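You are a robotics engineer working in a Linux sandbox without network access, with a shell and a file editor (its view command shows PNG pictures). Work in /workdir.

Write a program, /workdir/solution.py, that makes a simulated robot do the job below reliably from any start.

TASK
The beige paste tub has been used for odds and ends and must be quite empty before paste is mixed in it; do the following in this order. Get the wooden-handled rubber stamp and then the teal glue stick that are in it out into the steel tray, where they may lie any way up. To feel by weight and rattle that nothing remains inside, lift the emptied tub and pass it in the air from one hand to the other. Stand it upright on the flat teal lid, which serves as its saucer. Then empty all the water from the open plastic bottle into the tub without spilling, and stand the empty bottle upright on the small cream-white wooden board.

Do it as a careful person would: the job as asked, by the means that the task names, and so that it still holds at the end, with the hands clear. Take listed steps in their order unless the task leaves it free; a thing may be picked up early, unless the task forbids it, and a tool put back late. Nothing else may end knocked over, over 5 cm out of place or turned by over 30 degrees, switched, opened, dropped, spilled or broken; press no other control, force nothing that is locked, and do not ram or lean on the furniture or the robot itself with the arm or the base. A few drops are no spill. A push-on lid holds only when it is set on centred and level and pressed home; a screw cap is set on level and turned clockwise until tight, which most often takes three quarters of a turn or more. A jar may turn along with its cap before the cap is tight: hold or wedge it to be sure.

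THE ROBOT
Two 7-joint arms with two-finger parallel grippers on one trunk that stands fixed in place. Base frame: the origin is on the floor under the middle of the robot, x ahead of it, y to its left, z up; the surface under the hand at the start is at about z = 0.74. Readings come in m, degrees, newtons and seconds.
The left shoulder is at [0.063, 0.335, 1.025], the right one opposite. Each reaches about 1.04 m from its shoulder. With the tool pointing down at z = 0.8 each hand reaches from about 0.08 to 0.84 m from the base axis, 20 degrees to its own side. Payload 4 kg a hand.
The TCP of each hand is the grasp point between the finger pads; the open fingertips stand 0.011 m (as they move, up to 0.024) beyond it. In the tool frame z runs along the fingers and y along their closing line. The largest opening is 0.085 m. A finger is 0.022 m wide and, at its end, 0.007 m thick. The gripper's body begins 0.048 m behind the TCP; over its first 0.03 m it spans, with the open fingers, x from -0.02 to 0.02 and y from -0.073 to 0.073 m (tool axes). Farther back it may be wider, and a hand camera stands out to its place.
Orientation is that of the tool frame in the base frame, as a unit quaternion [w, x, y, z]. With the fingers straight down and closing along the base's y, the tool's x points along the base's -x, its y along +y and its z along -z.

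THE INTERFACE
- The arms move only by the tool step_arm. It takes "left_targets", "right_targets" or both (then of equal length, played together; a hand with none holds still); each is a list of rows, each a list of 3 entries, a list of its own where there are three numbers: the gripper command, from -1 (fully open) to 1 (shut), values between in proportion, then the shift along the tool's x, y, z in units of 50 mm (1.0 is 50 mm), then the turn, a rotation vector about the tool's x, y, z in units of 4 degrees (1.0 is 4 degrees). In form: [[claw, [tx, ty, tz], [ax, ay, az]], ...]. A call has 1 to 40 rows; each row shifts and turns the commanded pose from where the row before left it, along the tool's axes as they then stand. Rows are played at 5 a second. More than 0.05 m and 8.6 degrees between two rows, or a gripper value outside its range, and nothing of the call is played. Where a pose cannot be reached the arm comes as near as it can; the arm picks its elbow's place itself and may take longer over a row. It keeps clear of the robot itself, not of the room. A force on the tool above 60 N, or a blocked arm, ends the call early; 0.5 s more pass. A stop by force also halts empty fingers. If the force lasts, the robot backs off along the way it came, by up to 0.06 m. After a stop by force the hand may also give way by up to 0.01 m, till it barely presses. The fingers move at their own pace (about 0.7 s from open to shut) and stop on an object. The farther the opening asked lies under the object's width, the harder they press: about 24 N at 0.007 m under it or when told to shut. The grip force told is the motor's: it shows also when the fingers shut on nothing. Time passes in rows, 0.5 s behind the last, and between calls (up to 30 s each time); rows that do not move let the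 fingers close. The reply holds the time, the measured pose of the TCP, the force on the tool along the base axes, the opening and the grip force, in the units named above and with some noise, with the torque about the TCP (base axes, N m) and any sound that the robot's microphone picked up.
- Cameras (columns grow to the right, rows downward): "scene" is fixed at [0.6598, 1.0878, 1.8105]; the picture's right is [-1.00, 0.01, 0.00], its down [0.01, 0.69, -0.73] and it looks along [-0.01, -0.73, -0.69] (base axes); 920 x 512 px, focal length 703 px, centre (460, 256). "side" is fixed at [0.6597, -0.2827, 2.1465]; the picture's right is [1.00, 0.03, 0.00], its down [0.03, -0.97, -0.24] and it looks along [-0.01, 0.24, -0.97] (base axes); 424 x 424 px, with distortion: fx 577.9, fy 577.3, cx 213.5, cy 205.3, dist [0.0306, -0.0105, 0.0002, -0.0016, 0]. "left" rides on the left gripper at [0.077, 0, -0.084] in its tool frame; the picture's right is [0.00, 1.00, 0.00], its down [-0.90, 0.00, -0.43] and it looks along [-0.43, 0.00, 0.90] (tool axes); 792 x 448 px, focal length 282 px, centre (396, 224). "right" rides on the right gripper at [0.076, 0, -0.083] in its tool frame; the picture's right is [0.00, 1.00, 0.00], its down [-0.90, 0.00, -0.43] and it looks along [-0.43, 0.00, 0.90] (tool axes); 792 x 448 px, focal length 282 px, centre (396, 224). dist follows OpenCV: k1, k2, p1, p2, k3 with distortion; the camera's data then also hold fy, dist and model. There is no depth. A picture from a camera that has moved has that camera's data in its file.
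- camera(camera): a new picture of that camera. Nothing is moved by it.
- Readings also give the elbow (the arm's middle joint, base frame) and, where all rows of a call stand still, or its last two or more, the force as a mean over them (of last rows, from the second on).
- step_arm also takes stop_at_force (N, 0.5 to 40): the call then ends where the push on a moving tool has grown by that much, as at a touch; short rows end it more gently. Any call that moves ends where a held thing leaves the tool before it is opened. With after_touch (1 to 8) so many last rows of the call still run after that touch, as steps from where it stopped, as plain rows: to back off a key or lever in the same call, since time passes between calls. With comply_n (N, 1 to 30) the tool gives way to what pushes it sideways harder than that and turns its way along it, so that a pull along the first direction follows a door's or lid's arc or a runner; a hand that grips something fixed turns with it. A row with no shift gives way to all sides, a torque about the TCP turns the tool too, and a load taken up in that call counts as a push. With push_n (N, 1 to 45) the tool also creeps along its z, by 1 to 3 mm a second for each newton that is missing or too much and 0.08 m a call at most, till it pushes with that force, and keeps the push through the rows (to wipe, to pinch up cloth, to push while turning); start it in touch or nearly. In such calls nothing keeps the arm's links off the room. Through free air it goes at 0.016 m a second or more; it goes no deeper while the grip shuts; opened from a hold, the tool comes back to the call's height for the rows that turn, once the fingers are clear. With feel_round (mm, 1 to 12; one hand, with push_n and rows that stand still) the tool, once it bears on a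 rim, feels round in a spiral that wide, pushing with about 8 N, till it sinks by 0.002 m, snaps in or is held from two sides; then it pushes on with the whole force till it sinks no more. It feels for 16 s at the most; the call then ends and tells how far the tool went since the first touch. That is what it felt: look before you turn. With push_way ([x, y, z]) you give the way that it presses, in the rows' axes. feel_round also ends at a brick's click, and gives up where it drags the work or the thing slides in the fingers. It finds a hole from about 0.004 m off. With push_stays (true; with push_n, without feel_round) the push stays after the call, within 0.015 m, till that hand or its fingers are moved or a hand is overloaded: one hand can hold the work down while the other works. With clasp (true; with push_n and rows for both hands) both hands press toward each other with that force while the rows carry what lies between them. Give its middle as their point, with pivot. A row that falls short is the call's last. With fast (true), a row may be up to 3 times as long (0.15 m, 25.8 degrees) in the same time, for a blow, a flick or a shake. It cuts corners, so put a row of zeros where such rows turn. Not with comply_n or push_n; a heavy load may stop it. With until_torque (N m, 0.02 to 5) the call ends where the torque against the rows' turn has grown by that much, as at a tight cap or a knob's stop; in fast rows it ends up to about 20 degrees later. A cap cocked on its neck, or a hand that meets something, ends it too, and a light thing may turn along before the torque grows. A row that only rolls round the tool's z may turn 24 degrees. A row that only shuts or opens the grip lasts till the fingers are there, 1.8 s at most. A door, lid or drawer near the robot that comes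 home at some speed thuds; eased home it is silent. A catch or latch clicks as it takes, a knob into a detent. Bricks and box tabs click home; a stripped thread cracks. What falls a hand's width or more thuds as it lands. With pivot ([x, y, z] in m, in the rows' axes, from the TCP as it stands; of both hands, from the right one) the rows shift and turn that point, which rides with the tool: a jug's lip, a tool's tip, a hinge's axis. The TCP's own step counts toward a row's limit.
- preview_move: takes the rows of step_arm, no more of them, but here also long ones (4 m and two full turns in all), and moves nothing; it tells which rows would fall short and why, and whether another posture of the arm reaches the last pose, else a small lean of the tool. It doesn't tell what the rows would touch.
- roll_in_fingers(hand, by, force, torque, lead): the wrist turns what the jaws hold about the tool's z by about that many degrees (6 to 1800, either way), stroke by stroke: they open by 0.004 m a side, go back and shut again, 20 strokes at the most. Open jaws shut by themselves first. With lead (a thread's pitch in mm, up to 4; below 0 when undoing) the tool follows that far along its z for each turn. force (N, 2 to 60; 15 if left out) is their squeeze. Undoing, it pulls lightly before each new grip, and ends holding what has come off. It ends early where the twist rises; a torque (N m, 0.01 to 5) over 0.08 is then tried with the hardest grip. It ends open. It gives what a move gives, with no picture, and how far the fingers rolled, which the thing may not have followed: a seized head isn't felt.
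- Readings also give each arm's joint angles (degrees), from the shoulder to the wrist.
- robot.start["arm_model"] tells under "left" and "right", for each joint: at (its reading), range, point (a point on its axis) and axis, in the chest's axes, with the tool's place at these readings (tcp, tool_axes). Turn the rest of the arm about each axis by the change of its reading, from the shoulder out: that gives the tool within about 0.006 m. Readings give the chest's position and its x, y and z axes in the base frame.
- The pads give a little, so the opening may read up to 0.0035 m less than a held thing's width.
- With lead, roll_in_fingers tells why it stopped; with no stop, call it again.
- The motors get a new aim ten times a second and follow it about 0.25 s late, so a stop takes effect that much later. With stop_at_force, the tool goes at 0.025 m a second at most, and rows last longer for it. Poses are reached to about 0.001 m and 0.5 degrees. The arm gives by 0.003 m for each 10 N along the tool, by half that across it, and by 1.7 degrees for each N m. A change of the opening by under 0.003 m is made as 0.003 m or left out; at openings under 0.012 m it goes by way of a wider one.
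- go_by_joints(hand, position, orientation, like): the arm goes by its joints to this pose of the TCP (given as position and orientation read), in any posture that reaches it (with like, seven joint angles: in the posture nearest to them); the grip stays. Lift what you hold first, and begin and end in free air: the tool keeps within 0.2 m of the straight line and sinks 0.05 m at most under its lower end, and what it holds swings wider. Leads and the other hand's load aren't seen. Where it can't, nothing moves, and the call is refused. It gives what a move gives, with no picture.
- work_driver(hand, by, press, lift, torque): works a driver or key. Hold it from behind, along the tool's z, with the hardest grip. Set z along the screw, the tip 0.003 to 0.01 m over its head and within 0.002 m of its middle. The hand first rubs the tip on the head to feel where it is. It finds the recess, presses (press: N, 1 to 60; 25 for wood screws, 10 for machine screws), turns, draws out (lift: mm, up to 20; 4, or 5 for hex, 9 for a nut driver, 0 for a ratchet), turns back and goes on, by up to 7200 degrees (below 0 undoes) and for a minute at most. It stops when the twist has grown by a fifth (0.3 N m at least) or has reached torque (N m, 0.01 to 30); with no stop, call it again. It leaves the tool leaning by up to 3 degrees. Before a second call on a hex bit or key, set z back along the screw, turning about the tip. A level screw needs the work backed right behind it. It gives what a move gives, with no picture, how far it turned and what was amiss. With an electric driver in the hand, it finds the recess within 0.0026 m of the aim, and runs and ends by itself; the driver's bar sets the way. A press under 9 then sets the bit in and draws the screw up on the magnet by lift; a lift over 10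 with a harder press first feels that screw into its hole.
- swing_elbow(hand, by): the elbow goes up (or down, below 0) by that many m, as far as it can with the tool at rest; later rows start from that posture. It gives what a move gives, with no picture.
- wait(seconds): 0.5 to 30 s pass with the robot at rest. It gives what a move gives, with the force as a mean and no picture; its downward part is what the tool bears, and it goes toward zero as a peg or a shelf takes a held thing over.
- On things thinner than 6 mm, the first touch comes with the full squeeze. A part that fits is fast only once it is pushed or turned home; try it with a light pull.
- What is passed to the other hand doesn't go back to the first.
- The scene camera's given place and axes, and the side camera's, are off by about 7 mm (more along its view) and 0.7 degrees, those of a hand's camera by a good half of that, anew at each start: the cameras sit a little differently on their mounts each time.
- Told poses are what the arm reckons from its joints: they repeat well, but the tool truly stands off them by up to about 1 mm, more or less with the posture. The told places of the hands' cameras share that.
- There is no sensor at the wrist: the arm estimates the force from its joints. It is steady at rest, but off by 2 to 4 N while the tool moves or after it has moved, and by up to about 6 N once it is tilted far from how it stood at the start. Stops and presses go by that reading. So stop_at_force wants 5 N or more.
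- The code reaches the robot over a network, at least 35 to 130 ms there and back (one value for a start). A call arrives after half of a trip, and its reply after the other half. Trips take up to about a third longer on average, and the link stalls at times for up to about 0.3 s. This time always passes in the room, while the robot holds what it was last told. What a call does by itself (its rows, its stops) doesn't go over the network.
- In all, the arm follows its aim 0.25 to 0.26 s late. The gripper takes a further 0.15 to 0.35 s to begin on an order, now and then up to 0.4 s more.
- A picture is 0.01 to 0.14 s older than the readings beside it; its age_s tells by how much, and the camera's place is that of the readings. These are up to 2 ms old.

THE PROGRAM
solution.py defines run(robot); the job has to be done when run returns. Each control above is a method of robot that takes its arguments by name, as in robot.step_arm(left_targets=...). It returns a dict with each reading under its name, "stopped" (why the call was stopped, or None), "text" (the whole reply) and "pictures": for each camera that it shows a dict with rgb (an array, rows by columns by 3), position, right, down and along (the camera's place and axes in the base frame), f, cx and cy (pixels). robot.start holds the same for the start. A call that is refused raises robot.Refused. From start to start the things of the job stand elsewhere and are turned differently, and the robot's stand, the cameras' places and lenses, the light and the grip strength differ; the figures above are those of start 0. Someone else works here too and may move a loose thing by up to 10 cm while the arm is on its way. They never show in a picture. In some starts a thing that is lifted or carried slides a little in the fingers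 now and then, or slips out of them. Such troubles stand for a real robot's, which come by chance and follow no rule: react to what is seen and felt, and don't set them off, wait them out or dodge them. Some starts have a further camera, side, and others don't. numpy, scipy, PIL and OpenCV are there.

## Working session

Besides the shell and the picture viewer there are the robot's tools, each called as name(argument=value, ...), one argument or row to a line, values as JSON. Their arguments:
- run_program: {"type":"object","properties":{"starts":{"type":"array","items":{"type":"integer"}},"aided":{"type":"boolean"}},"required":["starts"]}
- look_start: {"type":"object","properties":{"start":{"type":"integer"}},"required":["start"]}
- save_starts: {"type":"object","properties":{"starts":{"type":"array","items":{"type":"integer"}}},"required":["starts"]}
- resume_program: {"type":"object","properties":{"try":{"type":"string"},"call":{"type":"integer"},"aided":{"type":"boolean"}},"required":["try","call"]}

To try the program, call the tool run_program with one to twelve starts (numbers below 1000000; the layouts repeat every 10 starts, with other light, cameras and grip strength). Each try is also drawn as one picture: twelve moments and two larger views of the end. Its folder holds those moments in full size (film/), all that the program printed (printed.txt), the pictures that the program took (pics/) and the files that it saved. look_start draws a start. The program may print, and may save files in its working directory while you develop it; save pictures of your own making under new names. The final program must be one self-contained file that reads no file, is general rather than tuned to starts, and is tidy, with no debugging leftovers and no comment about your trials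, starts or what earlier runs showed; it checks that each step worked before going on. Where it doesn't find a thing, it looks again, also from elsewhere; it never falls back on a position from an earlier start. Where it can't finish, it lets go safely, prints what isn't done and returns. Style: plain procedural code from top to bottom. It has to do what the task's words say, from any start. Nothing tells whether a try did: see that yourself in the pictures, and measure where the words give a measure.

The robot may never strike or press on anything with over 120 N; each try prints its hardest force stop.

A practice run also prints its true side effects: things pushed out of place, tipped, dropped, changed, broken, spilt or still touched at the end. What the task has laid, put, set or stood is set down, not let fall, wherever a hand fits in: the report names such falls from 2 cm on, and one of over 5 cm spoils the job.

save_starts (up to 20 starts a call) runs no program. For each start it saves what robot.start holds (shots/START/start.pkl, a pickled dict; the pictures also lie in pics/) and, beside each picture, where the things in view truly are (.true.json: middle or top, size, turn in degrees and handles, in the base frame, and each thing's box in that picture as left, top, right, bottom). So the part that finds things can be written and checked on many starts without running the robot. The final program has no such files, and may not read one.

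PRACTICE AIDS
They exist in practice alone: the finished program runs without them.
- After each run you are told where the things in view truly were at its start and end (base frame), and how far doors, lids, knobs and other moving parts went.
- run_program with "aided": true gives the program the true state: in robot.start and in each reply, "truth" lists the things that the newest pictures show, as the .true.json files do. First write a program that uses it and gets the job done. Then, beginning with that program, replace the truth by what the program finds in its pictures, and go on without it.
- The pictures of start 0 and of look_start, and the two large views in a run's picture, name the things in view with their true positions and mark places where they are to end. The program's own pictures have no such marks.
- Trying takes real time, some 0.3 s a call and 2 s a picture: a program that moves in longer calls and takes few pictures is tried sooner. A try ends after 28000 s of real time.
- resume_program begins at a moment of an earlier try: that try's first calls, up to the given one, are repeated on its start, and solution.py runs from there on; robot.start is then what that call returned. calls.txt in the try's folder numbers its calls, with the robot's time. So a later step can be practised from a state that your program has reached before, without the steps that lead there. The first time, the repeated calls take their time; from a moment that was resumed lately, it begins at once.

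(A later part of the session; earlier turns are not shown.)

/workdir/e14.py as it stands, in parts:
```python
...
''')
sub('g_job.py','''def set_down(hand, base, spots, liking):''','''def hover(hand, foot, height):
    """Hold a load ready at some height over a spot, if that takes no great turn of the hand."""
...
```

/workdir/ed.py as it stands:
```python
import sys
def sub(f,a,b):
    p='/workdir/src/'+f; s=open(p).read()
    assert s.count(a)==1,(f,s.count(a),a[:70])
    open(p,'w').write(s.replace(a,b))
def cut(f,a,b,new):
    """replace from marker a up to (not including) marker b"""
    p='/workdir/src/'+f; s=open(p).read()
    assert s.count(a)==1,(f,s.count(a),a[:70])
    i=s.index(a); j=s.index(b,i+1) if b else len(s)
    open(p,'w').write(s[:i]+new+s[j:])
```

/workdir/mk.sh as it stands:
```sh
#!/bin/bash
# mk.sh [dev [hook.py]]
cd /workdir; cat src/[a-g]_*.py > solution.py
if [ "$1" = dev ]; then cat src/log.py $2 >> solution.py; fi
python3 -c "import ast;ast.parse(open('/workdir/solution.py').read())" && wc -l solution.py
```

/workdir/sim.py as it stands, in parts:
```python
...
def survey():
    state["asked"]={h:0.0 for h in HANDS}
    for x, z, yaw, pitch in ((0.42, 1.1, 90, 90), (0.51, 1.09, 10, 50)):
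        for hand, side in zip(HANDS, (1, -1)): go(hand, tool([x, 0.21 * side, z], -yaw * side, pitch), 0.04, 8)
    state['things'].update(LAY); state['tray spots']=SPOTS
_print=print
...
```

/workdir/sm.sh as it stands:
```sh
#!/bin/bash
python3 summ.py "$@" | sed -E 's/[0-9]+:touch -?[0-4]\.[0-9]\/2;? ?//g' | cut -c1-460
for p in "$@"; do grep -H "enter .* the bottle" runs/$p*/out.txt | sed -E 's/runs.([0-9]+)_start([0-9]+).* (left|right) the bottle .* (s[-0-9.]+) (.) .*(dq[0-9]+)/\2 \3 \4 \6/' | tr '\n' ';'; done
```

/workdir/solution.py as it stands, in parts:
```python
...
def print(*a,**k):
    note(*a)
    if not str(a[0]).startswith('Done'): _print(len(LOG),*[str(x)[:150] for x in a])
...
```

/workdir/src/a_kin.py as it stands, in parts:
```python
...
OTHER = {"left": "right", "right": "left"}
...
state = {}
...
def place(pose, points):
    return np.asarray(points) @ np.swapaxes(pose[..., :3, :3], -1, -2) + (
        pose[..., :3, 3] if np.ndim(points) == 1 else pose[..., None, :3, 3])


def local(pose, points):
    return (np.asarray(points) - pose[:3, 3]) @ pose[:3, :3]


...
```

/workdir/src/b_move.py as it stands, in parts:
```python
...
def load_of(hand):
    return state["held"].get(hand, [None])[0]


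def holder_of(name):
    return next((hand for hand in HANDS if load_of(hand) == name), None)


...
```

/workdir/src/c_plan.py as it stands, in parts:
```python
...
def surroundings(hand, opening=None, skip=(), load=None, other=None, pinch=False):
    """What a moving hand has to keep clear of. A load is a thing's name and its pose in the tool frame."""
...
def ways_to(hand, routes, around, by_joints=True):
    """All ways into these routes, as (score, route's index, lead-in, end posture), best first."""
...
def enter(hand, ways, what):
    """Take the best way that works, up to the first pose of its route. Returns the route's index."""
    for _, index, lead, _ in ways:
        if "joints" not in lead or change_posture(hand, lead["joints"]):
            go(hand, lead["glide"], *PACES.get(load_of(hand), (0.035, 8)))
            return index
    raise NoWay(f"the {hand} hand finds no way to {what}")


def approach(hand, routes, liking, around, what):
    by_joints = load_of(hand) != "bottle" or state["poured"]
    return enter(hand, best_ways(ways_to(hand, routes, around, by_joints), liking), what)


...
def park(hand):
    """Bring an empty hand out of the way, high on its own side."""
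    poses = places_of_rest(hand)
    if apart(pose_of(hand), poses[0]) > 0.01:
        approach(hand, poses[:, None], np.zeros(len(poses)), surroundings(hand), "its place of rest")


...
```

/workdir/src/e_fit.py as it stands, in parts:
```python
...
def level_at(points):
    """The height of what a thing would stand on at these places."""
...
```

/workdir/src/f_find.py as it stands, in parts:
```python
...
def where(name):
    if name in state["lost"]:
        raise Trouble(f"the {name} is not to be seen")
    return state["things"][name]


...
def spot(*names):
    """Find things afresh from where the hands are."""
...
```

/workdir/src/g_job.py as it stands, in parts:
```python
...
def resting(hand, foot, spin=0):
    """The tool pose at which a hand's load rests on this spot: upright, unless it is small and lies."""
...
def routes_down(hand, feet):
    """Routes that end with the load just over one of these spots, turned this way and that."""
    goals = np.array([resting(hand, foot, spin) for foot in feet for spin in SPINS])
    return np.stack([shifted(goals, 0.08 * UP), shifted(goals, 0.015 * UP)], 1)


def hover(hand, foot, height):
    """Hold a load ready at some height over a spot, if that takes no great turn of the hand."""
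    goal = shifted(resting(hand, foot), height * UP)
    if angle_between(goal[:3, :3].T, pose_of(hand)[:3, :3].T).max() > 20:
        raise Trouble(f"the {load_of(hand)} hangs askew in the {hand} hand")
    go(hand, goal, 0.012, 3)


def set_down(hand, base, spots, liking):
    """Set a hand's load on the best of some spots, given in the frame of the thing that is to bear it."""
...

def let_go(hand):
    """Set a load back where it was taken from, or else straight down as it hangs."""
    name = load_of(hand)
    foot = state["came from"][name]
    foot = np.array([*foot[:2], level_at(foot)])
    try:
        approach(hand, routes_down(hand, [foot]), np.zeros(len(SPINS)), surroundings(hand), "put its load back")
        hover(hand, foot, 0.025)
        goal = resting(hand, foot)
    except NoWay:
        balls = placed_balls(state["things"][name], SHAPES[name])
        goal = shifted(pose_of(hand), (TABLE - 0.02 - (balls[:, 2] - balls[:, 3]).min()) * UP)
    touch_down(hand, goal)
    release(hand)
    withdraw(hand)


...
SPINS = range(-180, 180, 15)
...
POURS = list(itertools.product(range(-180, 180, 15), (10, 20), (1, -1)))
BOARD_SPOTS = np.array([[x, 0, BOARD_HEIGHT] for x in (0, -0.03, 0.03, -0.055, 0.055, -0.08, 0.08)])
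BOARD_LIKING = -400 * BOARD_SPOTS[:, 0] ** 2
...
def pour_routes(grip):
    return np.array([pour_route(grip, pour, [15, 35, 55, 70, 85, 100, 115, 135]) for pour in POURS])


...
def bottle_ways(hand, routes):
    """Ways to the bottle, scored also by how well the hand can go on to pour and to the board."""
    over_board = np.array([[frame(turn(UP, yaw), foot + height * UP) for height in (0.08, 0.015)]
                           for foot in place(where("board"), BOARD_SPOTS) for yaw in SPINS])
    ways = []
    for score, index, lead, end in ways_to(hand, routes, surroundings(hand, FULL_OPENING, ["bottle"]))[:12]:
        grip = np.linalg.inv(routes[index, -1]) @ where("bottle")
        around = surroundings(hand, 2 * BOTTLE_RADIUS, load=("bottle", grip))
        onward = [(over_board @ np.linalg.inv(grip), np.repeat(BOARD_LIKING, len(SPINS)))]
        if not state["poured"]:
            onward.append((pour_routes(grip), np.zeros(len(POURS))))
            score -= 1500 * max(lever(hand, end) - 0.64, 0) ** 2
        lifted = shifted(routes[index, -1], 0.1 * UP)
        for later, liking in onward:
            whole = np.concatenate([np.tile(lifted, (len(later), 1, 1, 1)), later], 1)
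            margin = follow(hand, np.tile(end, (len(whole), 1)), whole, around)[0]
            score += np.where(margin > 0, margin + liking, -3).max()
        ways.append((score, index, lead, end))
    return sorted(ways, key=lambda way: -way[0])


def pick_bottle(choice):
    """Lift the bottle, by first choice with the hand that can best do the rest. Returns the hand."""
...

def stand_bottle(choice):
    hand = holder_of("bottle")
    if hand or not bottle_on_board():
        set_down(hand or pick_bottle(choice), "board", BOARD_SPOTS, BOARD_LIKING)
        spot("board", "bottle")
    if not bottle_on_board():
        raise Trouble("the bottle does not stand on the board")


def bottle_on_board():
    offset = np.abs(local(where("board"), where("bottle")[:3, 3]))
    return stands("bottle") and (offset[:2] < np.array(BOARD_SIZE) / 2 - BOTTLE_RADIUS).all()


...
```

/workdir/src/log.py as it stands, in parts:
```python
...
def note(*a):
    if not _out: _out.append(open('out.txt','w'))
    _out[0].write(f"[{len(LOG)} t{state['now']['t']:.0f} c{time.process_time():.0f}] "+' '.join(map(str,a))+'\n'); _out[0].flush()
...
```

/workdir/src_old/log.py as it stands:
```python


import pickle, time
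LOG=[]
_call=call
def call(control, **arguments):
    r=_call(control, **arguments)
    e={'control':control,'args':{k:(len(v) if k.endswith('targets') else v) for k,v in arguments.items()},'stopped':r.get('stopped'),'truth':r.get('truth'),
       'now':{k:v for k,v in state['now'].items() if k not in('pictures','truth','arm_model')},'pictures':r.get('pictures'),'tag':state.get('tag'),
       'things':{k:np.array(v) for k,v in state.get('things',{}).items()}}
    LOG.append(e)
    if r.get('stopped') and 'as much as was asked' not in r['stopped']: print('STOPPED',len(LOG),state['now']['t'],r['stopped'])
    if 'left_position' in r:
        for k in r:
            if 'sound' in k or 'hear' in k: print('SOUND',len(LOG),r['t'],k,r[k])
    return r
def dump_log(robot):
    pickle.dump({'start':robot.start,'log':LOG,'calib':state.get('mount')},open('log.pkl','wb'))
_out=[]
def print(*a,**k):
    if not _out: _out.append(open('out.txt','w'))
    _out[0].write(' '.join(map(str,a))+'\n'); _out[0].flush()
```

```bash
cd /workdir; cat > e16.py <<'E'
from ed import *
cut('g_job.py','def let_go(hand):','''        goal = resting(hand, foot)
    except NoWay:''','''def let_go(hand):
    """Set a load back where it came from, or where the tub first stood, or else straight down as it hangs.

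    Both hands reach the tub's first place, so that is the first choice for the emptied bottle."""
    name = load_of(hand)
    feet = np.array([state["came from"][name], state["first poses"]["tub"][:3, 3]])[::-1 if state["poured"] else 1]
    feet[:, 2] = level_at(feet)
    try:
        foot = feet[approach(hand, routes_down(hand, feet), np.repeat([2, 0], len(SPINS)), surroundings(hand),
                             "put its load down") // len(SPINS)]
        hover(hand, foot, 0.025)
''')
sub('g_job.py','''        onward = [(over_board @ np.linalg.inv(grip), np.repeat(BOARD_LIKING, len(SPINS)))]
        if not state["poured"]:
            onward.append((pour_routes(grip), np.zeros(len(POURS))))
''','''        onward = [(over_board @ np.linalg.inv(grip), np.repeat(BOARD_LIKING, len(SPINS)), -3)]
        if not state["poured"]:
            onward = [(*onward[0][:2], -0.3), (pour_routes(grip), 0, -3)]
''')
sub('g_job.py','''        for later, liking in onward:''','''        for later, liking, worst in onward:''')
sub('g_job.py','''            score += np.where(margin > 0, margin + liking, -3).max()
''','''            score += np.max(margin + liking, where=margin > 0, initial=worst)
''')
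cut('g_job.py','def stand_bottle(choice):','''        spot("board", "bottle")
''','''def stand_bottle(choice):
    """Stand the bottle on the board. A hand that does not reach its middle sets the bottle down for the other."""
    hand = holder_of("bottle")
    if hand:
        park(OTHER[hand])
        if not ways_to(hand, routes_down(hand, place(where("board"), BOARD_SPOTS[:3])), surroundings(hand)):
            let_go(hand)
            spot("bottle")
    if not bottle_on_board():
        set_down(holder_of("bottle") or pick_bottle(choice), "board", BOARD_SPOTS, BOARD_LIKING)
''')
sub('g_job.py','''    offset = np.abs(local(where("board"), where("bottle")[:3, 3]))
''','''    offset = np.abs(local(where("board"), where("bottle")[:3, 3]))
''')
E
python3 e16.py; sed -i "s/state\['things'\].update(LAY);/state['things'].update(LAY); state['first poses']=dict(LAY);/" sim.py; export OMP_NUM_THREADS=1 OPENBLAS_NUM_THREADS=1; python3 sim.py [101,104,120,123,131,153,157] > o0.txt & python3 sim.py [201,203,210,212,217,250,269] w > o1.txt; wait; cat o0.txt o1.txt | sed 's/rs rg //; s/ hand finds no way to/ NW/g' | cut -c1-200
```

```text
101  tu[0.69,-0.12] li[0.42,-0.08] bo[0.91,-0.27] bo[1.04,0.11] rt lt rb lb 41s
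104  tu[0.68,-0.09] li[0.5,-0.15] bo[0.84,-0.27] bo[0.96,0.23] rt lt rb lb 50s
120  tu[0.68,-0.14] li[0.51,-0.19] bo[0.77,-0.34] bo[1.03,0.15] rt J lt J rb lb 44s
123  tu[0.66,-0.14] li[0.49,-0.21] bo[0.85,-0.29] bo[0.99,0.19] rt J lt J rb lb 45s
131  tu[0.66,-0.1] li[0.43,-0.11] bo[0.9,-0.25] bo[0.94,0.23] rt lt rb lb 38s
153  tu[0.68,-0.1] li[0.55,-0.18] bo[0.92,-0.33] bo[1.03,0.09] rt lt rb lb 40s
157  tu[0.63,-0.08] li[0.42,-0.11] bo[0.84,-0.35] bo[0.96,0.22] rt lt rb lb 37s
201  tu[0.69,-0.1] li[0.48,-0.1] bo[0.77,-0.36] bo[1.03,0.24] rt lt rb lb 49s
203  tu[0.67,-0.12] li[0.53,-0.2] bo[0.87,-0.31] bo[0.97,0.21] rt J lt J rb lb 42s
210  tu[0.67,-0.09] li[0.47,-0.13] bo[0.76,-0.31] bo[0.99,0.2] rt lt rb lb 46s
212  tu[0.65,-0.12] li[0.45,-0.14] bo[0.6,-0.26] bo[0.85,0.19] rt J lt J rb 34s
217  tu[0.68,-0.09] li[0.42,-0.06] bo[0.9,-0.27] bo[1.02,0.1] rt lt rb lb 37s
250  tu[0.62,-0.09] li[0.48,-0.19] bo[0.81,-0.35] bo[0.94,0.11] rt lt J rb J 33s
269  tu[0.63,-0.11] li[0.48,-0.17] bo[0.83,-0.36] bo[0.95,0.15] rt J lt J J rb 29s
```

```bash
cd /workdir; python3 - <<'E'
from ed import *
sub('g_job.py','''[:3, 3]])[::-1 if state["poured"] else 1]
''','''[:3, 3]])
''')
sub('g_job.py','''    try:
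        foot = feet[approach(hand, routes_down(hand, feet), np.repeat([2, 0], len(SPINS)), surroundings(hand),
                             "put its load down") // len(SPINS)]
''','''    liking = np.repeat([0, 2 if state["poured"] else -2], len(SPINS))
    try:
        foot = feet[approach(hand, routes_down(hand, feet), liking, surroundings(hand), "a bare spot") // len(SPINS)]
''')
E
cat s0.txt s1.txt | grep -oE "\[[a-z' ]+ -?[0-9.]+\]" | grep -v "board\|bottle" | sort | tr '\n' ' '; cat > y10.py <<'E'

_ways=ways_to; FORCED=[]
def ways_to(*a,**k):
    import os
    if os.getcwd().endswith('start174') and traceback.extract_stack()[-2].name=='stand_bottle' and not FORCED:
        FORCED.append(1); note('HOOK relay'); return []
    return _ways(*a,**k)
E
./mk.sh dev y10.py
```

```text
1806 solution.py
```

run_program(
  starts=[174,167,166,169,168,162],
)

```text
start 174: the program ran to its end; ended at 411 s after 228 calls; force stops 0; side effects: none; picture: runs/032_start174/film.png
truly, at the start (base frame, m): rubber stamp middle [0.659, -0.098, 0.791], turned -142.0 degrees; steel tray top [0.501, 0.183, 0.744], turned -166.0 degrees; glue stick middle [0.619, -0.13, 0.808], turned -139.0 degrees; paste tub middle [0.647, -0.106, 0.778], turned -140.0 degrees; tub lid middle [0.523, -0.201, 0.746], turned 93.0 degrees; water bottle middle [0.874, -0.365, 0.846], turned 101.0 degrees; primed board middle [0.919, 0.12, 0.744], turned 92.0 degrees; steel tray middle [0.501, 0.183, 0.753], turned -166.0 degrees; pot sharpener middle [0.568, 0.196, 0.76], turned -135.0 degrees; ruler middle [0.646, 0.244, 0.764], turned -112.0 degrees
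truly, at the end (base frame, m): rubber stamp middle [0.451, 0.168, 0.783], turned -99.0 degrees; steel tray top [0.501, 0.183, 0.744], turned -166.0 degrees; glue stick middle [0.503, 0.206, 0.792], turned -33.0 degrees; paste tub middle [0.523, -0.203, 0.791], turned -37.0 degrees; tub lid middle [0.523, -0.201, 0.746], turned 93.0 degrees; water bottle middle [0.916, 0.124, 0.855], turned -174.0 degrees; primed board middle [0.919, 0.12, 0.744], turned 92.0 degrees; sponge middle [0.446, -0.488, 0.756]; paper ball middle [0.544, -0.402, 0.757]; paper ball middle [0.418, -0.587, 0.755]; practice sheet middle [0.629, -0.53, 0.74], its own corners [[0.651, -0.403, 0.74], [0.502, -0.551, 0.74], [0.607, -0.656, 0.74], [0.755, -0.508, 0.74]], 100% lying open; ruler middle [0.646, 0.244, 0.764], turned -112.0 degrees; shavings drawer middle [0.521, -0.745, 0.763], slid to 0.0 (shut 0.0, open 0.046); pot sharpener middle [0.568, 0.196, 0.76], turned -135.0 degrees; lid middle [0.771, -0.389, 0.746], turned -135.0 degrees
truly, parts that move: shavings drawer slides from 0 (shut) to 46 (open) mm: 0 at the start, 0 to 0 on the way, 0 at the end

start 167: the program ran to its end; ended at 371 s after 205 calls; force stops 0; side effects: none; picture: runs/032_start167/film.png
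truly, at the start (base frame, m): rubber stamp middle [0.694, -0.063, 0.791], turned -142.0 degrees; steel tray top [0.536, 0.218, 0.744], turned -166.0 degrees; glue stick middle [0.654, -0.095, 0.808], turned -139.0 degrees; paste tub middle [0.682, -0.071, 0.778], turned -140.0 degrees; tub lid middle [0.402, -0.011, 0.746], turned 27.0 degrees; water bottle middle [0.769, -0.273, 0.846], turned 76.0 degrees; primed board middle [0.962, 0.236, 0.744], turned -152.0 degrees
truly, at the end (base frame, m): rubber stamp middle [0.487, 0.202, 0.783], turned -100.0 degrees; steel tray top [0.536, 0.218, 0.744], turned -166.0 degrees; glue stick middle [0.541, 0.24, 0.792], turned -91.0 degrees; paste tub middle [0.401, -0.01, 0.791], turned -58.0 degrees; tub lid middle [0.402, -0.011, 0.746], turned 27.0 degrees; water bottle middle [0.96, 0.235, 0.854], turned 70.0 degrees; primed board middle [0.962, 0.236, 0.744], turned -152.0 degrees; sponge middle [0.481, -0.453, 0.756]; paper ball middle [0.453, -0.551, 0.755]; paper ball middle [0.579, -0.367, 0.757]; practice sheet middle [0.664, -0.494, 0.74], its own corners [[0.686, -0.368, 0.74], [0.537, -0.516, 0.74], [0.642, -0.621, 0.74], [0.791, -0.472, 0.74]], 100% lying open; shavings drawer middle [0.556, -0.71, 0.763], slid to 0.0 (shut 0.0, open 0.046); ruler middle [0.681, 0.28, 0.764], turned -112.0 degrees; pot sharpener middle [0.603, 0.231, 0.76], turned -135.0 degrees; steel tray middle [0.536, 0.218, 0.753], turned -166.0 degrees
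truly, parts that move: sharpener crank turns from 0 (shut) to 360 (open) degrees: 0 at the start, 0 to 0 on the way, 0 at the end; shavings drawer slides from 0 (shut) to 46 (open) mm: 0 at the start, 0 to 0 on the way, 0 at the end

start 166: the program ran to its end; ended at 363 s after 201 calls; force stops 0; side effects: none; picture: runs/032_start166/film.png
truly, at the start (base frame, m): rubber stamp middle [0.623, -0.134, 0.791], turned -142.0 degrees; steel tray top [0.466, 0.147, 0.744], turned -166.0 degrees; glue stick middle [0.583, -0.166, 0.808], turned -139.0 degrees; paste tub middle [0.611, -0.142, 0.778], turned -140.0 degrees; tub lid middle [0.367, -0.124, 0.746], turned 31.0 degrees; water bottle middle [0.628, -0.351, 0.846], turned 36.0 degrees; primed board middle [0.904, 0.069, 0.744], turned 64.0 degrees; pot sharpener middle [0.532, 0.161, 0.76], turned -135.0 degrees; steel tray middle [0.466, 0.147, 0.753], turned -166.0 degrees; ruler middle [0.611, 0.209, 0.764], turned -112.0 degrees; paper ball middle [0.509, -0.438, 0.757]
truly, at the end (base frame, m): rubber stamp middle [0.427, 0.136, 0.783], turned -83.0 degrees; steel tray top [0.466, 0.147, 0.744], turned -166.0 degrees; glue stick middle [0.48, 0.171, 0.792], turned -80.0 degrees; paste tub middle [0.367, -0.124, 0.791], turned 163.0 degrees; tub lid middle [0.367, -0.124, 0.746], turned 31.0 degrees; water bottle middle [0.904, 0.07, 0.855], turned 50.0 degrees; primed board middle [0.904, 0.069, 0.744], turned 64.0 degrees; paper ball middle [0.509, -0.438, 0.757]; sponge middle [0.41, -0.523, 0.756]; practice sheet middle [0.593, -0.565, 0.74], its own corners [[0.615, -0.438, 0.74], [0.467, -0.587, 0.74], [0.571, -0.692, 0.74], [0.72, -0.543, 0.74]], 100%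 lying open; paper ball middle [0.383, -0.622, 0.755]; lid middle [0.735, -0.424, 0.746], turned -135.0 degrees; ruler middle [0.611, 0.209, 0.764], turned -112.0 degrees; 2B pencil middle [0.728, -0.615, 0.744], turned -131.0 degrees

start 169: the program ran to its end; ended at 377 s after 205 calls; force stops 0; side effects: none; picture: runs/032_start169/film.png
truly, at the start (base frame, m): rubber stamp middle [0.694, -0.063, 0.791], turned -142.0 degrees; steel tray top [0.536, 0.218, 0.744], turned -166.0 degrees; glue stick middle [0.654, -0.095, 0.808], turned -139.0 degrees; paste tub middle [0.682, -0.071, 0.778], turned -140.0 degrees; tub lid middle [0.379, 0.007, 0.746], turned -20.0 degrees; water bottle middle [0.709, -0.26, 0.846], turned 22.0 degrees; primed board middle [0.989, 0.265, 0.744], turned -130.0 degrees; steel tray middle [0.536, 0.218, 0.753], turned -166.0 degrees; pot sharpener middle [0.603, 0.232, 0.76], turned -135.0 degrees; paper ball middle [0.579, -0.367, 0.757]; ruler middle [0.681, 0.28, 0.764], turned -112.0 degrees; sponge middle [0.481, -0.452, 0.756]
truly, at the end (base frame, m): rubber stamp middle [0.478, 0.201, 0.783], turned -98.0 degrees; steel tray top [0.536, 0.218, 0.744], turned -166.0 degrees; glue stick middle [0.533, 0.236, 0.792], turned -109.0 degrees; paste tub middle [0.379, 0.005, 0.791], turned -98.0 degrees; tub lid middle [0.379, 0.007, 0.746], turned -20.0 degrees; water bottle middle [0.987, 0.268, 0.854], turned 26.0 degrees; primed board middle [0.989, 0.265, 0.744], turned -130.0 degrees; sponge middle [0.481, -0.452, 0.756]; paper ball middle [0.453, -0.551, 0.755]; paper ball middle [0.579, -0.367, 0.757]; practice sheet middle [0.664, -0.494, 0.74], its own corners [[0.686, -0.368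, 0.74], [0.538, -0.516, 0.74], [0.642, -0.621, 0.74], [0.791, -0.472, 0.74]], 100% lying open; sharpener crank middle [0.514, -0.759, 0.801], turned to 0.0 degrees (shut 0.0, open 360.0); shavings drawer middle [0.556, -0.71, 0.763], slid to 0.0 (shut 0.0, open 0.046); ruler middle [0.681, 0.28, 0.764], turned -111.0 degrees; pot sharpener middle [0.603, 0.232, 0.76], turned -135.0 degrees; steel tray middle [0.536, 0.218, 0.753], turned -166.0 degrees
truly, parts that move: sharpener crank turns from 0 (shut) to 360 (open) degrees: 0 at the start, 0 to 0 on the way, 0 at the end; shavings drawer slides from 0 (shut) to 46 (open) mm: 0 at the start, 0 to 0 on the way, 0 at the end

start 168: the program ran to its end; ended at 369 s after 201 calls; force stops 0; side effects: none; picture: runs/032_start168/film.png
truly, at the start (base frame, m): rubber stamp middle [0.659, -0.098, 0.791], turned -142.0 degrees; steel tray top [0.501, 0.182, 0.744], turned -166.0 degrees; glue stick middle [0.619, -0.13, 0.808], turned -139.0 degrees; paste tub middle [0.647, -0.106, 0.778], turned -140.0 degrees; tub lid middle [0.491, -0.171, 0.746], turned 80.0 degrees; water bottle middle [0.722, -0.306, 0.846], turned -38.0 degrees; primed board middle [0.808, 0.098, 0.744], turned 54.0 degrees; steel tray middle [0.501, 0.182, 0.753], turned -166.0 degrees; pot sharpener middle [0.568, 0.196, 0.76], turned -135.0 degrees; ruler middle [0.646, 0.244, 0.764], turned -112.0 degrees; paper ball middle [0.544, -0.402, 0.757]
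truly, at the end (base frame, m): rubber stamp middle [0.443, 0.164, 0.783], turned -85.0 degrees; steel tray top [0.501, 0.182, 0.744], turned -166.0 degrees; glue stick middle [0.497, 0.202, 0.792], turned -94.0 degrees; paste tub middle [0.491, -0.17, 0.791], turned -119.0 degrees; tub lid middle [0.491, -0.171, 0.746], turned 80.0 degrees; water bottle middle [0.807, 0.099, 0.855], turned -28.0 degrees; primed board middle [0.808, 0.098, 0.744], turned 54.0 degrees; sponge middle [0.445, -0.488, 0.756]; paper ball middle [0.544, -0.402, 0.757]; paper ball middle [0.418, -0.587, 0.755]; practice sheet middle [0.629, -0.53, 0.74], its own corners [[0.651, -0.403, 0.74], [0.502, -0.552, 0.74], [0.607, -0.656, 0.74], [0.755, -0.508, 0.74]], 100% lying open; ruler middle [0.646, 0.244, 0.764], turned -112.0 degrees; shavings drawer middle [0.521, -0.745, 0.763], slid to 0.0 (shut 0.0, open 0.046); pot sharpener middle [0.568, 0.196, 0.76], turned -135.0 degrees
truly, parts that move: shavings drawer slides from 0 (shut) to 46 (open) mm: 0 at the start, 0 to 0 on the way, 0 at the end

start 162: the program ran to its end; ended at 393 s after 204 calls; force stops 0; side effects: none; picture: runs/032_start162/film.png
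truly, at the start (base frame, m): rubber stamp middle [0.694, -0.063, 0.791], turned -142.0 degrees; steel tray top [0.536, 0.218, 0.744], turned -166.0 degrees; glue stick middle [0.654, -0.095, 0.808], turned -139.0 degrees; paste tub middle [0.682, -0.071, 0.778], turned -140.0 degrees; tub lid middle [0.501, -0.102, 0.746], turned 33.0 degrees; water bottle middle [0.677, -0.263, 0.846], turned 96.0 degrees; primed board middle [0.952, 0.233, 0.744], turned -142.0 degrees
truly, at the end (base frame, m): rubber stamp middle [0.478, 0.198, 0.783], turned -98.0 degrees; steel tray top [0.536, 0.218, 0.744], turned -166.0 degrees; glue stick middle [0.53, 0.237, 0.792], turned -109.0 degrees; paste tub middle [0.501, -0.1, 0.791], turned -83.0 degrees; tub lid middle [0.501, -0.102, 0.746], turned 33.0 degrees; water bottle middle [0.95, 0.234, 0.854], turned 155.0 degrees; primed board middle [0.952, 0.233, 0.744], turned -142.0 degrees; sponge middle [0.481, -0.452, 0.756]; paper ball middle [0.453, -0.551, 0.755]; paper ball middle [0.579, -0.367, 0.757]; practice sheet middle [0.664, -0.494, 0.74], its own corners [[0.686, -0.368, 0.74], [0.538, -0.516, 0.74], [0.642, -0.621, 0.74], [0.791, -0.472, 0.74]], 100% lying open; shavings drawer middle [0.556, -0.71, 0.763], slid to 0.0 (shut 0.0, open 0.046); ruler middle [0.681, 0.28, 0.764], turned -112.0 degrees; pot sharpener middle [0.603, 0.232, 0.76], turned -135.0 degrees; steel tray middle [0.536, 0.218, 0.753], turned -166.0 degrees
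truly, parts that move: sharpener crank turns from 0 (shut) to 360 (open) degrees: 0 at the start, 0 to 0 on the way, 0 at the end; shavings drawer slides from 0 (shut) to 46 (open) mm: 0 at the start, 0 to 0 on the way, 0 at the end
```

```bash
cd /workdir; ./sm.sh 032
```

```text
032_start162 rs rg rt lt lb | hbot.46 | 201:MISS bottle
032_start166 rs rg rt lt lb | hbot.38 | 60:the tray s0.29 1; 88:htub slid 9mm 3d; 
032_start167 rs rg rt lt lb | hbot.41 | 129:the bottle s2.08 J; 
032_start168 rs rg rt lt rb | fbot.40 | 
032_start169 rs rg rt lt lb | fbot.47 hbot.41 | 42:touch 5.5/6; 
032_start174 rs rg rt lt rb lb | hbot.43 | 
162 left s2.97 dq21;166 left s2.97 dq23;167 left s2.08 dq27;168 right s2.98 dq15;169 left s2.96 dq23;174 right s2.98 dq19;174 left s1.97 dq18;
```

```bash
cd /workdir; ./mk.sh; awk 'length>120{print FILENAME": "FNR": "length}' src/[a-g]_*.py; python3 - <<'E'
import ast,re
s=open('solution.py').read(); t=ast.parse(s)
names=[n.name for n in t.body if isinstance(n,(ast.FunctionDef,ast.ClassDef))]
for n in t.body:
    if isinstance(n,ast.Assign):
        names+=[x.id for tg in n.targets for x in ast.walk(tg) if isinstance(x,ast.Name)]
print('unused',[n for n in names if len(re.findall(r'\b'+n+r'\b',s))<2])
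import collections; print('dups',[n for n,c in collections.Counter(names).items() if c>1])
for f in ast.walk(t):
    if isinstance(f,ast.FunctionDef):
        st={x.id for x in ast.walk(f) if isinstance(x,ast.Name) and isinstance(x.ctx,ast.Store)}|{a.arg for a in f.args.args}
        ld={x.id for x in ast.walk(f) if isinstance(x,ast.Name) and isinstance(x.ctx,ast.Load)}
        u=st-ld-{'_'}; sh=st&set(names)
        if u or sh: print(f.name,u,sh)
print([f.name for f in t.body if isinstance(f,ast.FunctionDef) and not ast.get_docstring(f) and f.end_lineno-f.lineno>8])
E
wc -l solution.py; ./mk.sh dev
```

```text
1731 solution.py
unused ['run']
dups []
['load_arm_models', 'put_in_tray', 'pick_tub', 'pass_tub', 'pour_out', 'run']
1731 solution.py
1799 solution.py
```

run_program(
  starts=[170,171,172,173,175,176],
)

```text
start 170: the program ran to its end; ended at 370 s after 201 calls; force stops 0; side effects: none; picture: runs/033_start170/film.png
truly, at the start (base frame, m): rubber stamp middle [0.623, -0.063, 0.791], turned -142.0 degrees; steel tray top [0.466, 0.218, 0.744], turned -166.0 degrees; glue stick middle [0.583, -0.095, 0.808], turned -139.0 degrees; paste tub middle [0.611, -0.071, 0.778], turned -140.0 degrees; tub lid middle [0.424, -0.108, 0.746], turned -142.0 degrees; water bottle middle [0.66, -0.219, 0.846], turned -131.0 degrees; primed board middle [0.958, 0.234, 0.744], turned -169.0 degrees; paper ball middle [0.509, -0.367, 0.757]; steel tray middle [0.466, 0.218, 0.753], turned -166.0 degrees; pot sharpener middle [0.532, 0.232, 0.76], turned -135.0 degrees
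truly, at the end (base frame, m): rubber stamp middle [0.398, 0.199, 0.783], turned -83.0 degrees; steel tray top [0.466, 0.218, 0.744], turned -166.0 degrees; glue stick middle [0.465, 0.219, 0.792], turned -94.0 degrees; paste tub middle [0.424, -0.109, 0.791], turned -99.0 degrees; tub lid middle [0.424, -0.108, 0.746], turned -142.0 degrees; water bottle middle [0.957, 0.234, 0.854], turned -123.0 degrees; primed board middle [0.958, 0.234, 0.744], turned -169.0 degrees; sponge middle [0.41, -0.452, 0.756]; paper ball middle [0.509, -0.367, 0.757]; practice sheet middle [0.593, -0.494, 0.74], its own corners [[0.615, -0.368, 0.74], [0.467, -0.516, 0.74], [0.571, -0.621, 0.74], [0.72, -0.472, 0.74]], 100% lying open; paper ball middle [0.383, -0.551, 0.755]; ruler middle [0.611, 0.28, 0.764], turned -112.0 degrees; shavings drawer middle [0.485, -0.71, 0.763], slid to 0.0 (shut 0.0, open 0.046); pot sharpener middle [0.532, 0.232, 0.76], turned -135.0 degrees; sharpener crank middle [0.443, -0.759, 0.801], turned to 0.0 degrees (shut 0.0, open 360.0); 2B pencil middle [0.728, -0.544, 0.744], turned -131.0 degrees
truly, parts that move: shavings drawer slides from 0 (shut) to 46 (open) mm: 0 at the start, 0 to 0 on the way, 0 at the end; sharpener crank turns from 0 (shut) to 360 (open) degrees: 0 at the start, 0 to 0 on the way, 0 at the end

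start 171: the program ran to its end; ended at 408 s after 208 calls; force stops 0; side effects: none; picture: runs/033_start171/film.png
truly, at the start (base frame, m): rubber stamp middle [0.623, -0.063, 0.791], turned -142.0 degrees; steel tray top [0.466, 0.218, 0.744], turned -166.0 degrees; glue stick middle [0.583, -0.095, 0.808], turned -139.0 degrees; paste tub middle [0.611, -0.071, 0.778], turned -140.0 degrees; tub lid middle [0.448, -0.133, 0.746], turned -5.0 degrees; water bottle middle [0.528, -0.288, 0.846], turned 46.0 degrees; primed board middle [0.88, 0.132, 0.744], turned 29.0 degrees; paper ball middle [0.509, -0.367, 0.757]; sponge middle [0.41, -0.452, 0.756]; pot sharpener middle [0.532, 0.232, 0.76], turned -135.0 degrees; steel tray middle [0.466, 0.218, 0.753], turned -166.0 degrees; ruler middle [0.611, 0.28, 0.764], turned -112.0 degrees; practice sheet middle [0.593, -0.494, 0.74], its own corners [[0.615, -0.368, 0.74], [0.467, -0.516, 0.74], [0.571, -0.621, 0.74], [0.72, -0.472, 0.74]], 100% lying open; lid middle [0.735, -0.353, 0.746], turned -135.0 degrees; paper ball middle [0.383, -0.551, 0.755]
truly, at the end (base frame, m): rubber stamp middle [0.405, 0.202, 0.783], turned -83.0 degrees; steel tray top [0.466, 0.218, 0.744], turned -166.0 degrees; glue stick middle [0.459, 0.237, 0.792], turned -20.0 degrees; paste tub middle [0.45, -0.135, 0.791], turned -36.0 degrees; tub lid middle [0.448, -0.133, 0.746], turned -5.0 degrees; water bottle middle [0.881, 0.13, 0.855], turned 31.0 degrees; primed board middle [0.88, 0.132, 0.744], turned 29.0 degrees; sponge middle [0.41, -0.452, 0.756]; paper ball middle [0.509, -0.367, 0.757]; practice sheet middle [0.593, -0.494, 0.74], its own corners [[0.615, -0.368, 0.74], [0.467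, -0.516, 0.74], [0.571, -0.621, 0.74], [0.72, -0.472, 0.74]], 100% lying open; paper ball middle [0.383, -0.551, 0.755]; ruler middle [0.611, 0.28, 0.764], turned -112.0 degrees; shavings drawer middle [0.485, -0.71, 0.763], slid to 0.0 (shut 0.0, open 0.046); pot sharpener middle [0.532, 0.232, 0.76], turned -135.0 degrees; 2B pencil middle [0.728, -0.544, 0.744], turned -131.0 degrees; lid middle [0.735, -0.353, 0.746], turned -135.0 degrees
truly, parts that move: shavings drawer slides from 0 (shut) to 46 (open) mm: 0 at the start, 0 to 0 on the way, 0 at the end

start 172: the program ran to its end; ended at 365 s after 201 calls; force stops 0; side effects: none; picture: runs/033_start172/film.png
truly, at the start (base frame, m): rubber stamp middle [0.694, -0.063, 0.791], turned -142.0 degrees; steel tray top [0.536, 0.218, 0.744], turned -166.0 degrees; glue stick middle [0.654, -0.095, 0.808], turned -139.0 degrees; paste tub middle [0.682, -0.071, 0.778], turned -140.0 degrees; tub lid middle [0.501, -0.102, 0.746], turned 33.0 degrees; water bottle middle [0.677, -0.263, 0.846], turned 96.0 degrees; primed board middle [0.952, 0.233, 0.744], turned -142.0 degrees; paper ball middle [0.579, -0.367, 0.757]
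truly, at the end (base frame, m): rubber stamp middle [0.486, 0.202, 0.783], turned -98.0 degrees; steel tray top [0.536, 0.218, 0.744], turned -166.0 degrees; glue stick middle [0.539, 0.24, 0.792], turned -94.0 degrees; paste tub middle [0.502, -0.104, 0.791], turned -105.0 degrees; tub lid middle [0.501, -0.102, 0.746], turned 33.0 degrees; water bottle middle [0.953, 0.233, 0.854], turned 161.0 degrees; primed board middle [0.952, 0.233, 0.744], turned -142.0 degrees; sponge middle [0.481, -0.452, 0.756]; paper ball middle [0.453, -0.551, 0.755]; paper ball middle [0.579, -0.367, 0.757]; practice sheet middle [0.664, -0.494, 0.74], its own corners [[0.686, -0.368, 0.74], [0.538, -0.516, 0.74], [0.642, -0.621, 0.74], [0.791, -0.472, 0.74]], 100% lying open; shavings drawer middle [0.556, -0.71, 0.763], slid to 0.0 (shut 0.0, open 0.046); ruler middle [0.681, 0.28, 0.764], turned -112.0 degrees; pot sharpener middle [0.603, 0.232, 0.76], turned -135.0 degrees; steel tray middle [0.536, 0.218, 0.753], turned -166.0 degrees
truly, parts that move: shavings drawer slides from 0 (shut) to 46 (open) mm: 0 at the start, 0 to 0 on the way, 0 at the end; sharpener crank turns from 0 (shut) to 360 (open) degrees: 0 at the start, 0 to 0 on the way, 0 at the end

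start 173: the program ran to its end; ended at 366 s after 201 calls; force stops 0; side effects: none; picture: runs/033_start173/film.png
truly, at the start (base frame, m): rubber stamp middle [0.623, -0.063, 0.791], turned -142.0 degrees; steel tray top [0.466, 0.218, 0.744], turned -166.0 degrees; glue stick middle [0.583, -0.095, 0.808], turned -139.0 degrees; paste tub middle [0.611, -0.071, 0.778], turned -140.0 degrees; tub lid middle [0.475, -0.147, 0.746], turned 146.0 degrees; water bottle middle [0.619, -0.253, 0.846], turned -138.0 degrees; primed board middle [0.873, 0.148, 0.744], turned -50.0 degrees; steel tray middle [0.466, 0.218, 0.753], turned -166.0 degrees; pot sharpener middle [0.532, 0.232, 0.76], turned -135.0 degrees; ruler middle [0.611, 0.28, 0.764], turned -112.0 degrees
truly, at the end (base frame, m): rubber stamp middle [0.397, 0.199, 0.783], turned -101.0 degrees; steel tray top [0.466, 0.218, 0.744], turned -166.0 degrees; glue stick middle [0.464, 0.219, 0.792], turned -49.0 degrees; paste tub middle [0.476, -0.147, 0.791], turned -59.0 degrees; tub lid middle [0.475, -0.147, 0.746], turned 146.0 degrees; water bottle middle [0.874, 0.147, 0.855], turned -158.0 degrees; primed board middle [0.873, 0.148, 0.744], turned -50.0 degrees; sponge middle [0.41, -0.452, 0.756]; paper ball middle [0.509, -0.367, 0.757]; practice sheet middle [0.593, -0.494, 0.74], its own corners [[0.615, -0.368, 0.74], [0.467, -0.516, 0.74], [0.571, -0.621, 0.74], [0.72, -0.472, 0.74]], 100% lying open; paper ball middle [0.383, -0.551, 0.755]; ruler middle [0.611, 0.28, 0.764], turned -112.0 degrees; shavings drawer middle [0.485, -0.71, 0.763], slid to 0.0 (shut 0.0, open 0.046); pot sharpener middle [0.532, 0.232, 0.76], turned -135.0 degrees; 2B pencil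 middle [0.728, -0.544, 0.744], turned -131.0 degrees; steel tray middle [0.466, 0.218, 0.753], turned -166.0 degrees
truly, parts that move: shavings drawer slides from 0 (shut) to 46 (open) mm: 0 at the start, 0 to 0 on the way, 0 at the end; sharpener crank turns from 0 (shut) to 360 (open) degrees: 0 at the start, 0 to 0 on the way, 0 at the end

start 175: the program ran to its end; ended at 393 s after 205 calls; force stops 0; side effects: none; picture: runs/033_start175/film.png
truly, at the start (base frame, m): rubber stamp middle [0.623, -0.063, 0.791], turned -142.0 degrees; steel tray top [0.466, 0.218, 0.744], turned -166.0 degrees; glue stick middle [0.583, -0.095, 0.808], turned -139.0 degrees; paste tub middle [0.611, -0.071, 0.778], turned -140.0 degrees; tub lid middle [0.325, -0.006, 0.746], turned 76.0 degrees; water bottle middle [0.585, -0.233, 0.846], turned -95.0 degrees; primed board middle [0.905, 0.136, 0.744], turned -33.0 degrees; steel tray middle [0.466, 0.218, 0.753], turned -166.0 degrees; pot sharpener middle [0.532, 0.232, 0.76], turned -135.0 degrees; paper ball middle [0.509, -0.367, 0.757]; ruler middle [0.611, 0.28, 0.764], turned -112.0 degrees; sponge middle [0.41, -0.452, 0.756]
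truly, at the end (base frame, m): rubber stamp middle [0.396, 0.199, 0.783], turned -84.0 degrees; steel tray top [0.466, 0.218, 0.744], turned -166.0 degrees; glue stick middle [0.462, 0.219, 0.792], turned -34.0 degrees; paste tub middle [0.325, -0.008, 0.791], turned -72.0 degrees; tub lid middle [0.325, -0.006, 0.746], turned 76.0 degrees; water bottle middle [0.905, 0.139, 0.855], turned -109.0 degrees; primed board middle [0.905, 0.136, 0.744], turned -33.0 degrees; sponge middle [0.41, -0.452, 0.756]; paper ball middle [0.509, -0.367, 0.757]; practice sheet middle [0.593, -0.494, 0.74], its own corners [[0.615, -0.368, 0.74], [0.467, -0.516, 0.74], [0.571, -0.621, 0.74], [0.72, -0.472, 0.74]], 100% lying open; paper ball middle [0.383, -0.551, 0.755]; ruler middle [0.611, 0.28, 0.764], turned -112.0 degrees; shavings drawer middle [0.485, -0.71, 0.763], slid to 0.0 (shut 0.0, open 0.046); pot sharpener middle [0.532, 0.232, 0.76], turned -135.0 degrees; 2B pencil middle [0.728, -0.544, 0.744], turned -131.0 degrees; steel tray middle [0.466, 0.218, 0.753], turned -166.0 degrees
truly, parts that move: shavings drawer slides from 0 (shut) to 46 (open) mm: 0 at the start, 0 to 0 on the way, 0 at the end; sharpener crank turns from 0 (shut) to 360 (open) degrees: 0 at the start, 0 to 0 on the way, 0 at the end

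start 176: the program ran to its end; ended at 366 s after 205 calls; force stops 0; side effects: none; picture: runs/033_start176/film.png
truly, at the start (base frame, m): rubber stamp middle [0.623, -0.134, 0.791], turned -142.0 degrees; steel tray top [0.466, 0.147, 0.744], turned -166.0 degrees; glue stick middle [0.583, -0.166, 0.808], turned -139.0 degrees; paste tub middle [0.611, -0.141, 0.778], turned -140.0 degrees; tub lid middle [0.367, -0.124, 0.746], turned 31.0 degrees; water bottle middle [0.628, -0.351, 0.846], turned 36.0 degrees; primed board middle [0.904, 0.069, 0.744], turned 64.0 degrees; pot sharpener middle [0.532, 0.161, 0.76], turned -135.0 degrees; steel tray middle [0.466, 0.147, 0.753], turned -166.0 degrees; ruler middle [0.611, 0.209, 0.764], turned -112.0 degrees
truly, at the end (base frame, m): rubber stamp middle [0.418, 0.131, 0.783], turned -84.0 degrees; steel tray top [0.466, 0.147, 0.744], turned -166.0 degrees; glue stick middle [0.471, 0.17, 0.792], turned -95.0 degrees; paste tub middle [0.367, -0.125, 0.791], turned -133.0 degrees; tub lid middle [0.367, -0.124, 0.746], turned 31.0 degrees; water bottle middle [0.903, 0.071, 0.855], turned 47.0 degrees; primed board middle [0.904, 0.069, 0.744], turned 64.0 degrees; paper ball middle [0.509, -0.438, 0.757]; sponge middle [0.41, -0.523, 0.756]; practice sheet middle [0.593, -0.565, 0.74], its own corners [[0.615, -0.438, 0.74], [0.467, -0.587, 0.74], [0.571, -0.691, 0.74], [0.72, -0.543, 0.74]], 100% lying open; paper ball middle [0.383, -0.622, 0.755]; lid middle [0.735, -0.424, 0.746], turned -135.0 degrees; ruler middle [0.611, 0.209, 0.764], turned -112.0 degrees; 2B pencil middle [0.728, -0.615, 0.744], turned -131.0 degrees
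```

```bash
cd /workdir; ./sm.sh 033
```

```text
033_start170 rs rg rt lt lb | fbot.39 hbot.48 | 
033_start171 rs rg rt lt rb | fbot.46 hbot.46 | 109:htub slid 3mm 6d; 117:touch 5.5/6; 205:MISS bottle
033_start172 rs rg rt lt lb | hbot.43 | 
033_start173 rs rg rt lt rb | fbot.31 hbot.44 | 
033_start175 rs rg rt lt lb | fbot.49 fsta.47 hbot.40 | 102:its place of rest s0.78 J; 
033_start176 rs rg rt lt lb | hbot.38 | 145:a view s1.94 J; 
170 left s2.96 dq20;171 right s2.90 dq21;172 left s2.98 dq20;173 right s2.99 dq16;175 left s2.90 dq23;176 left s2.97 dq23;
```

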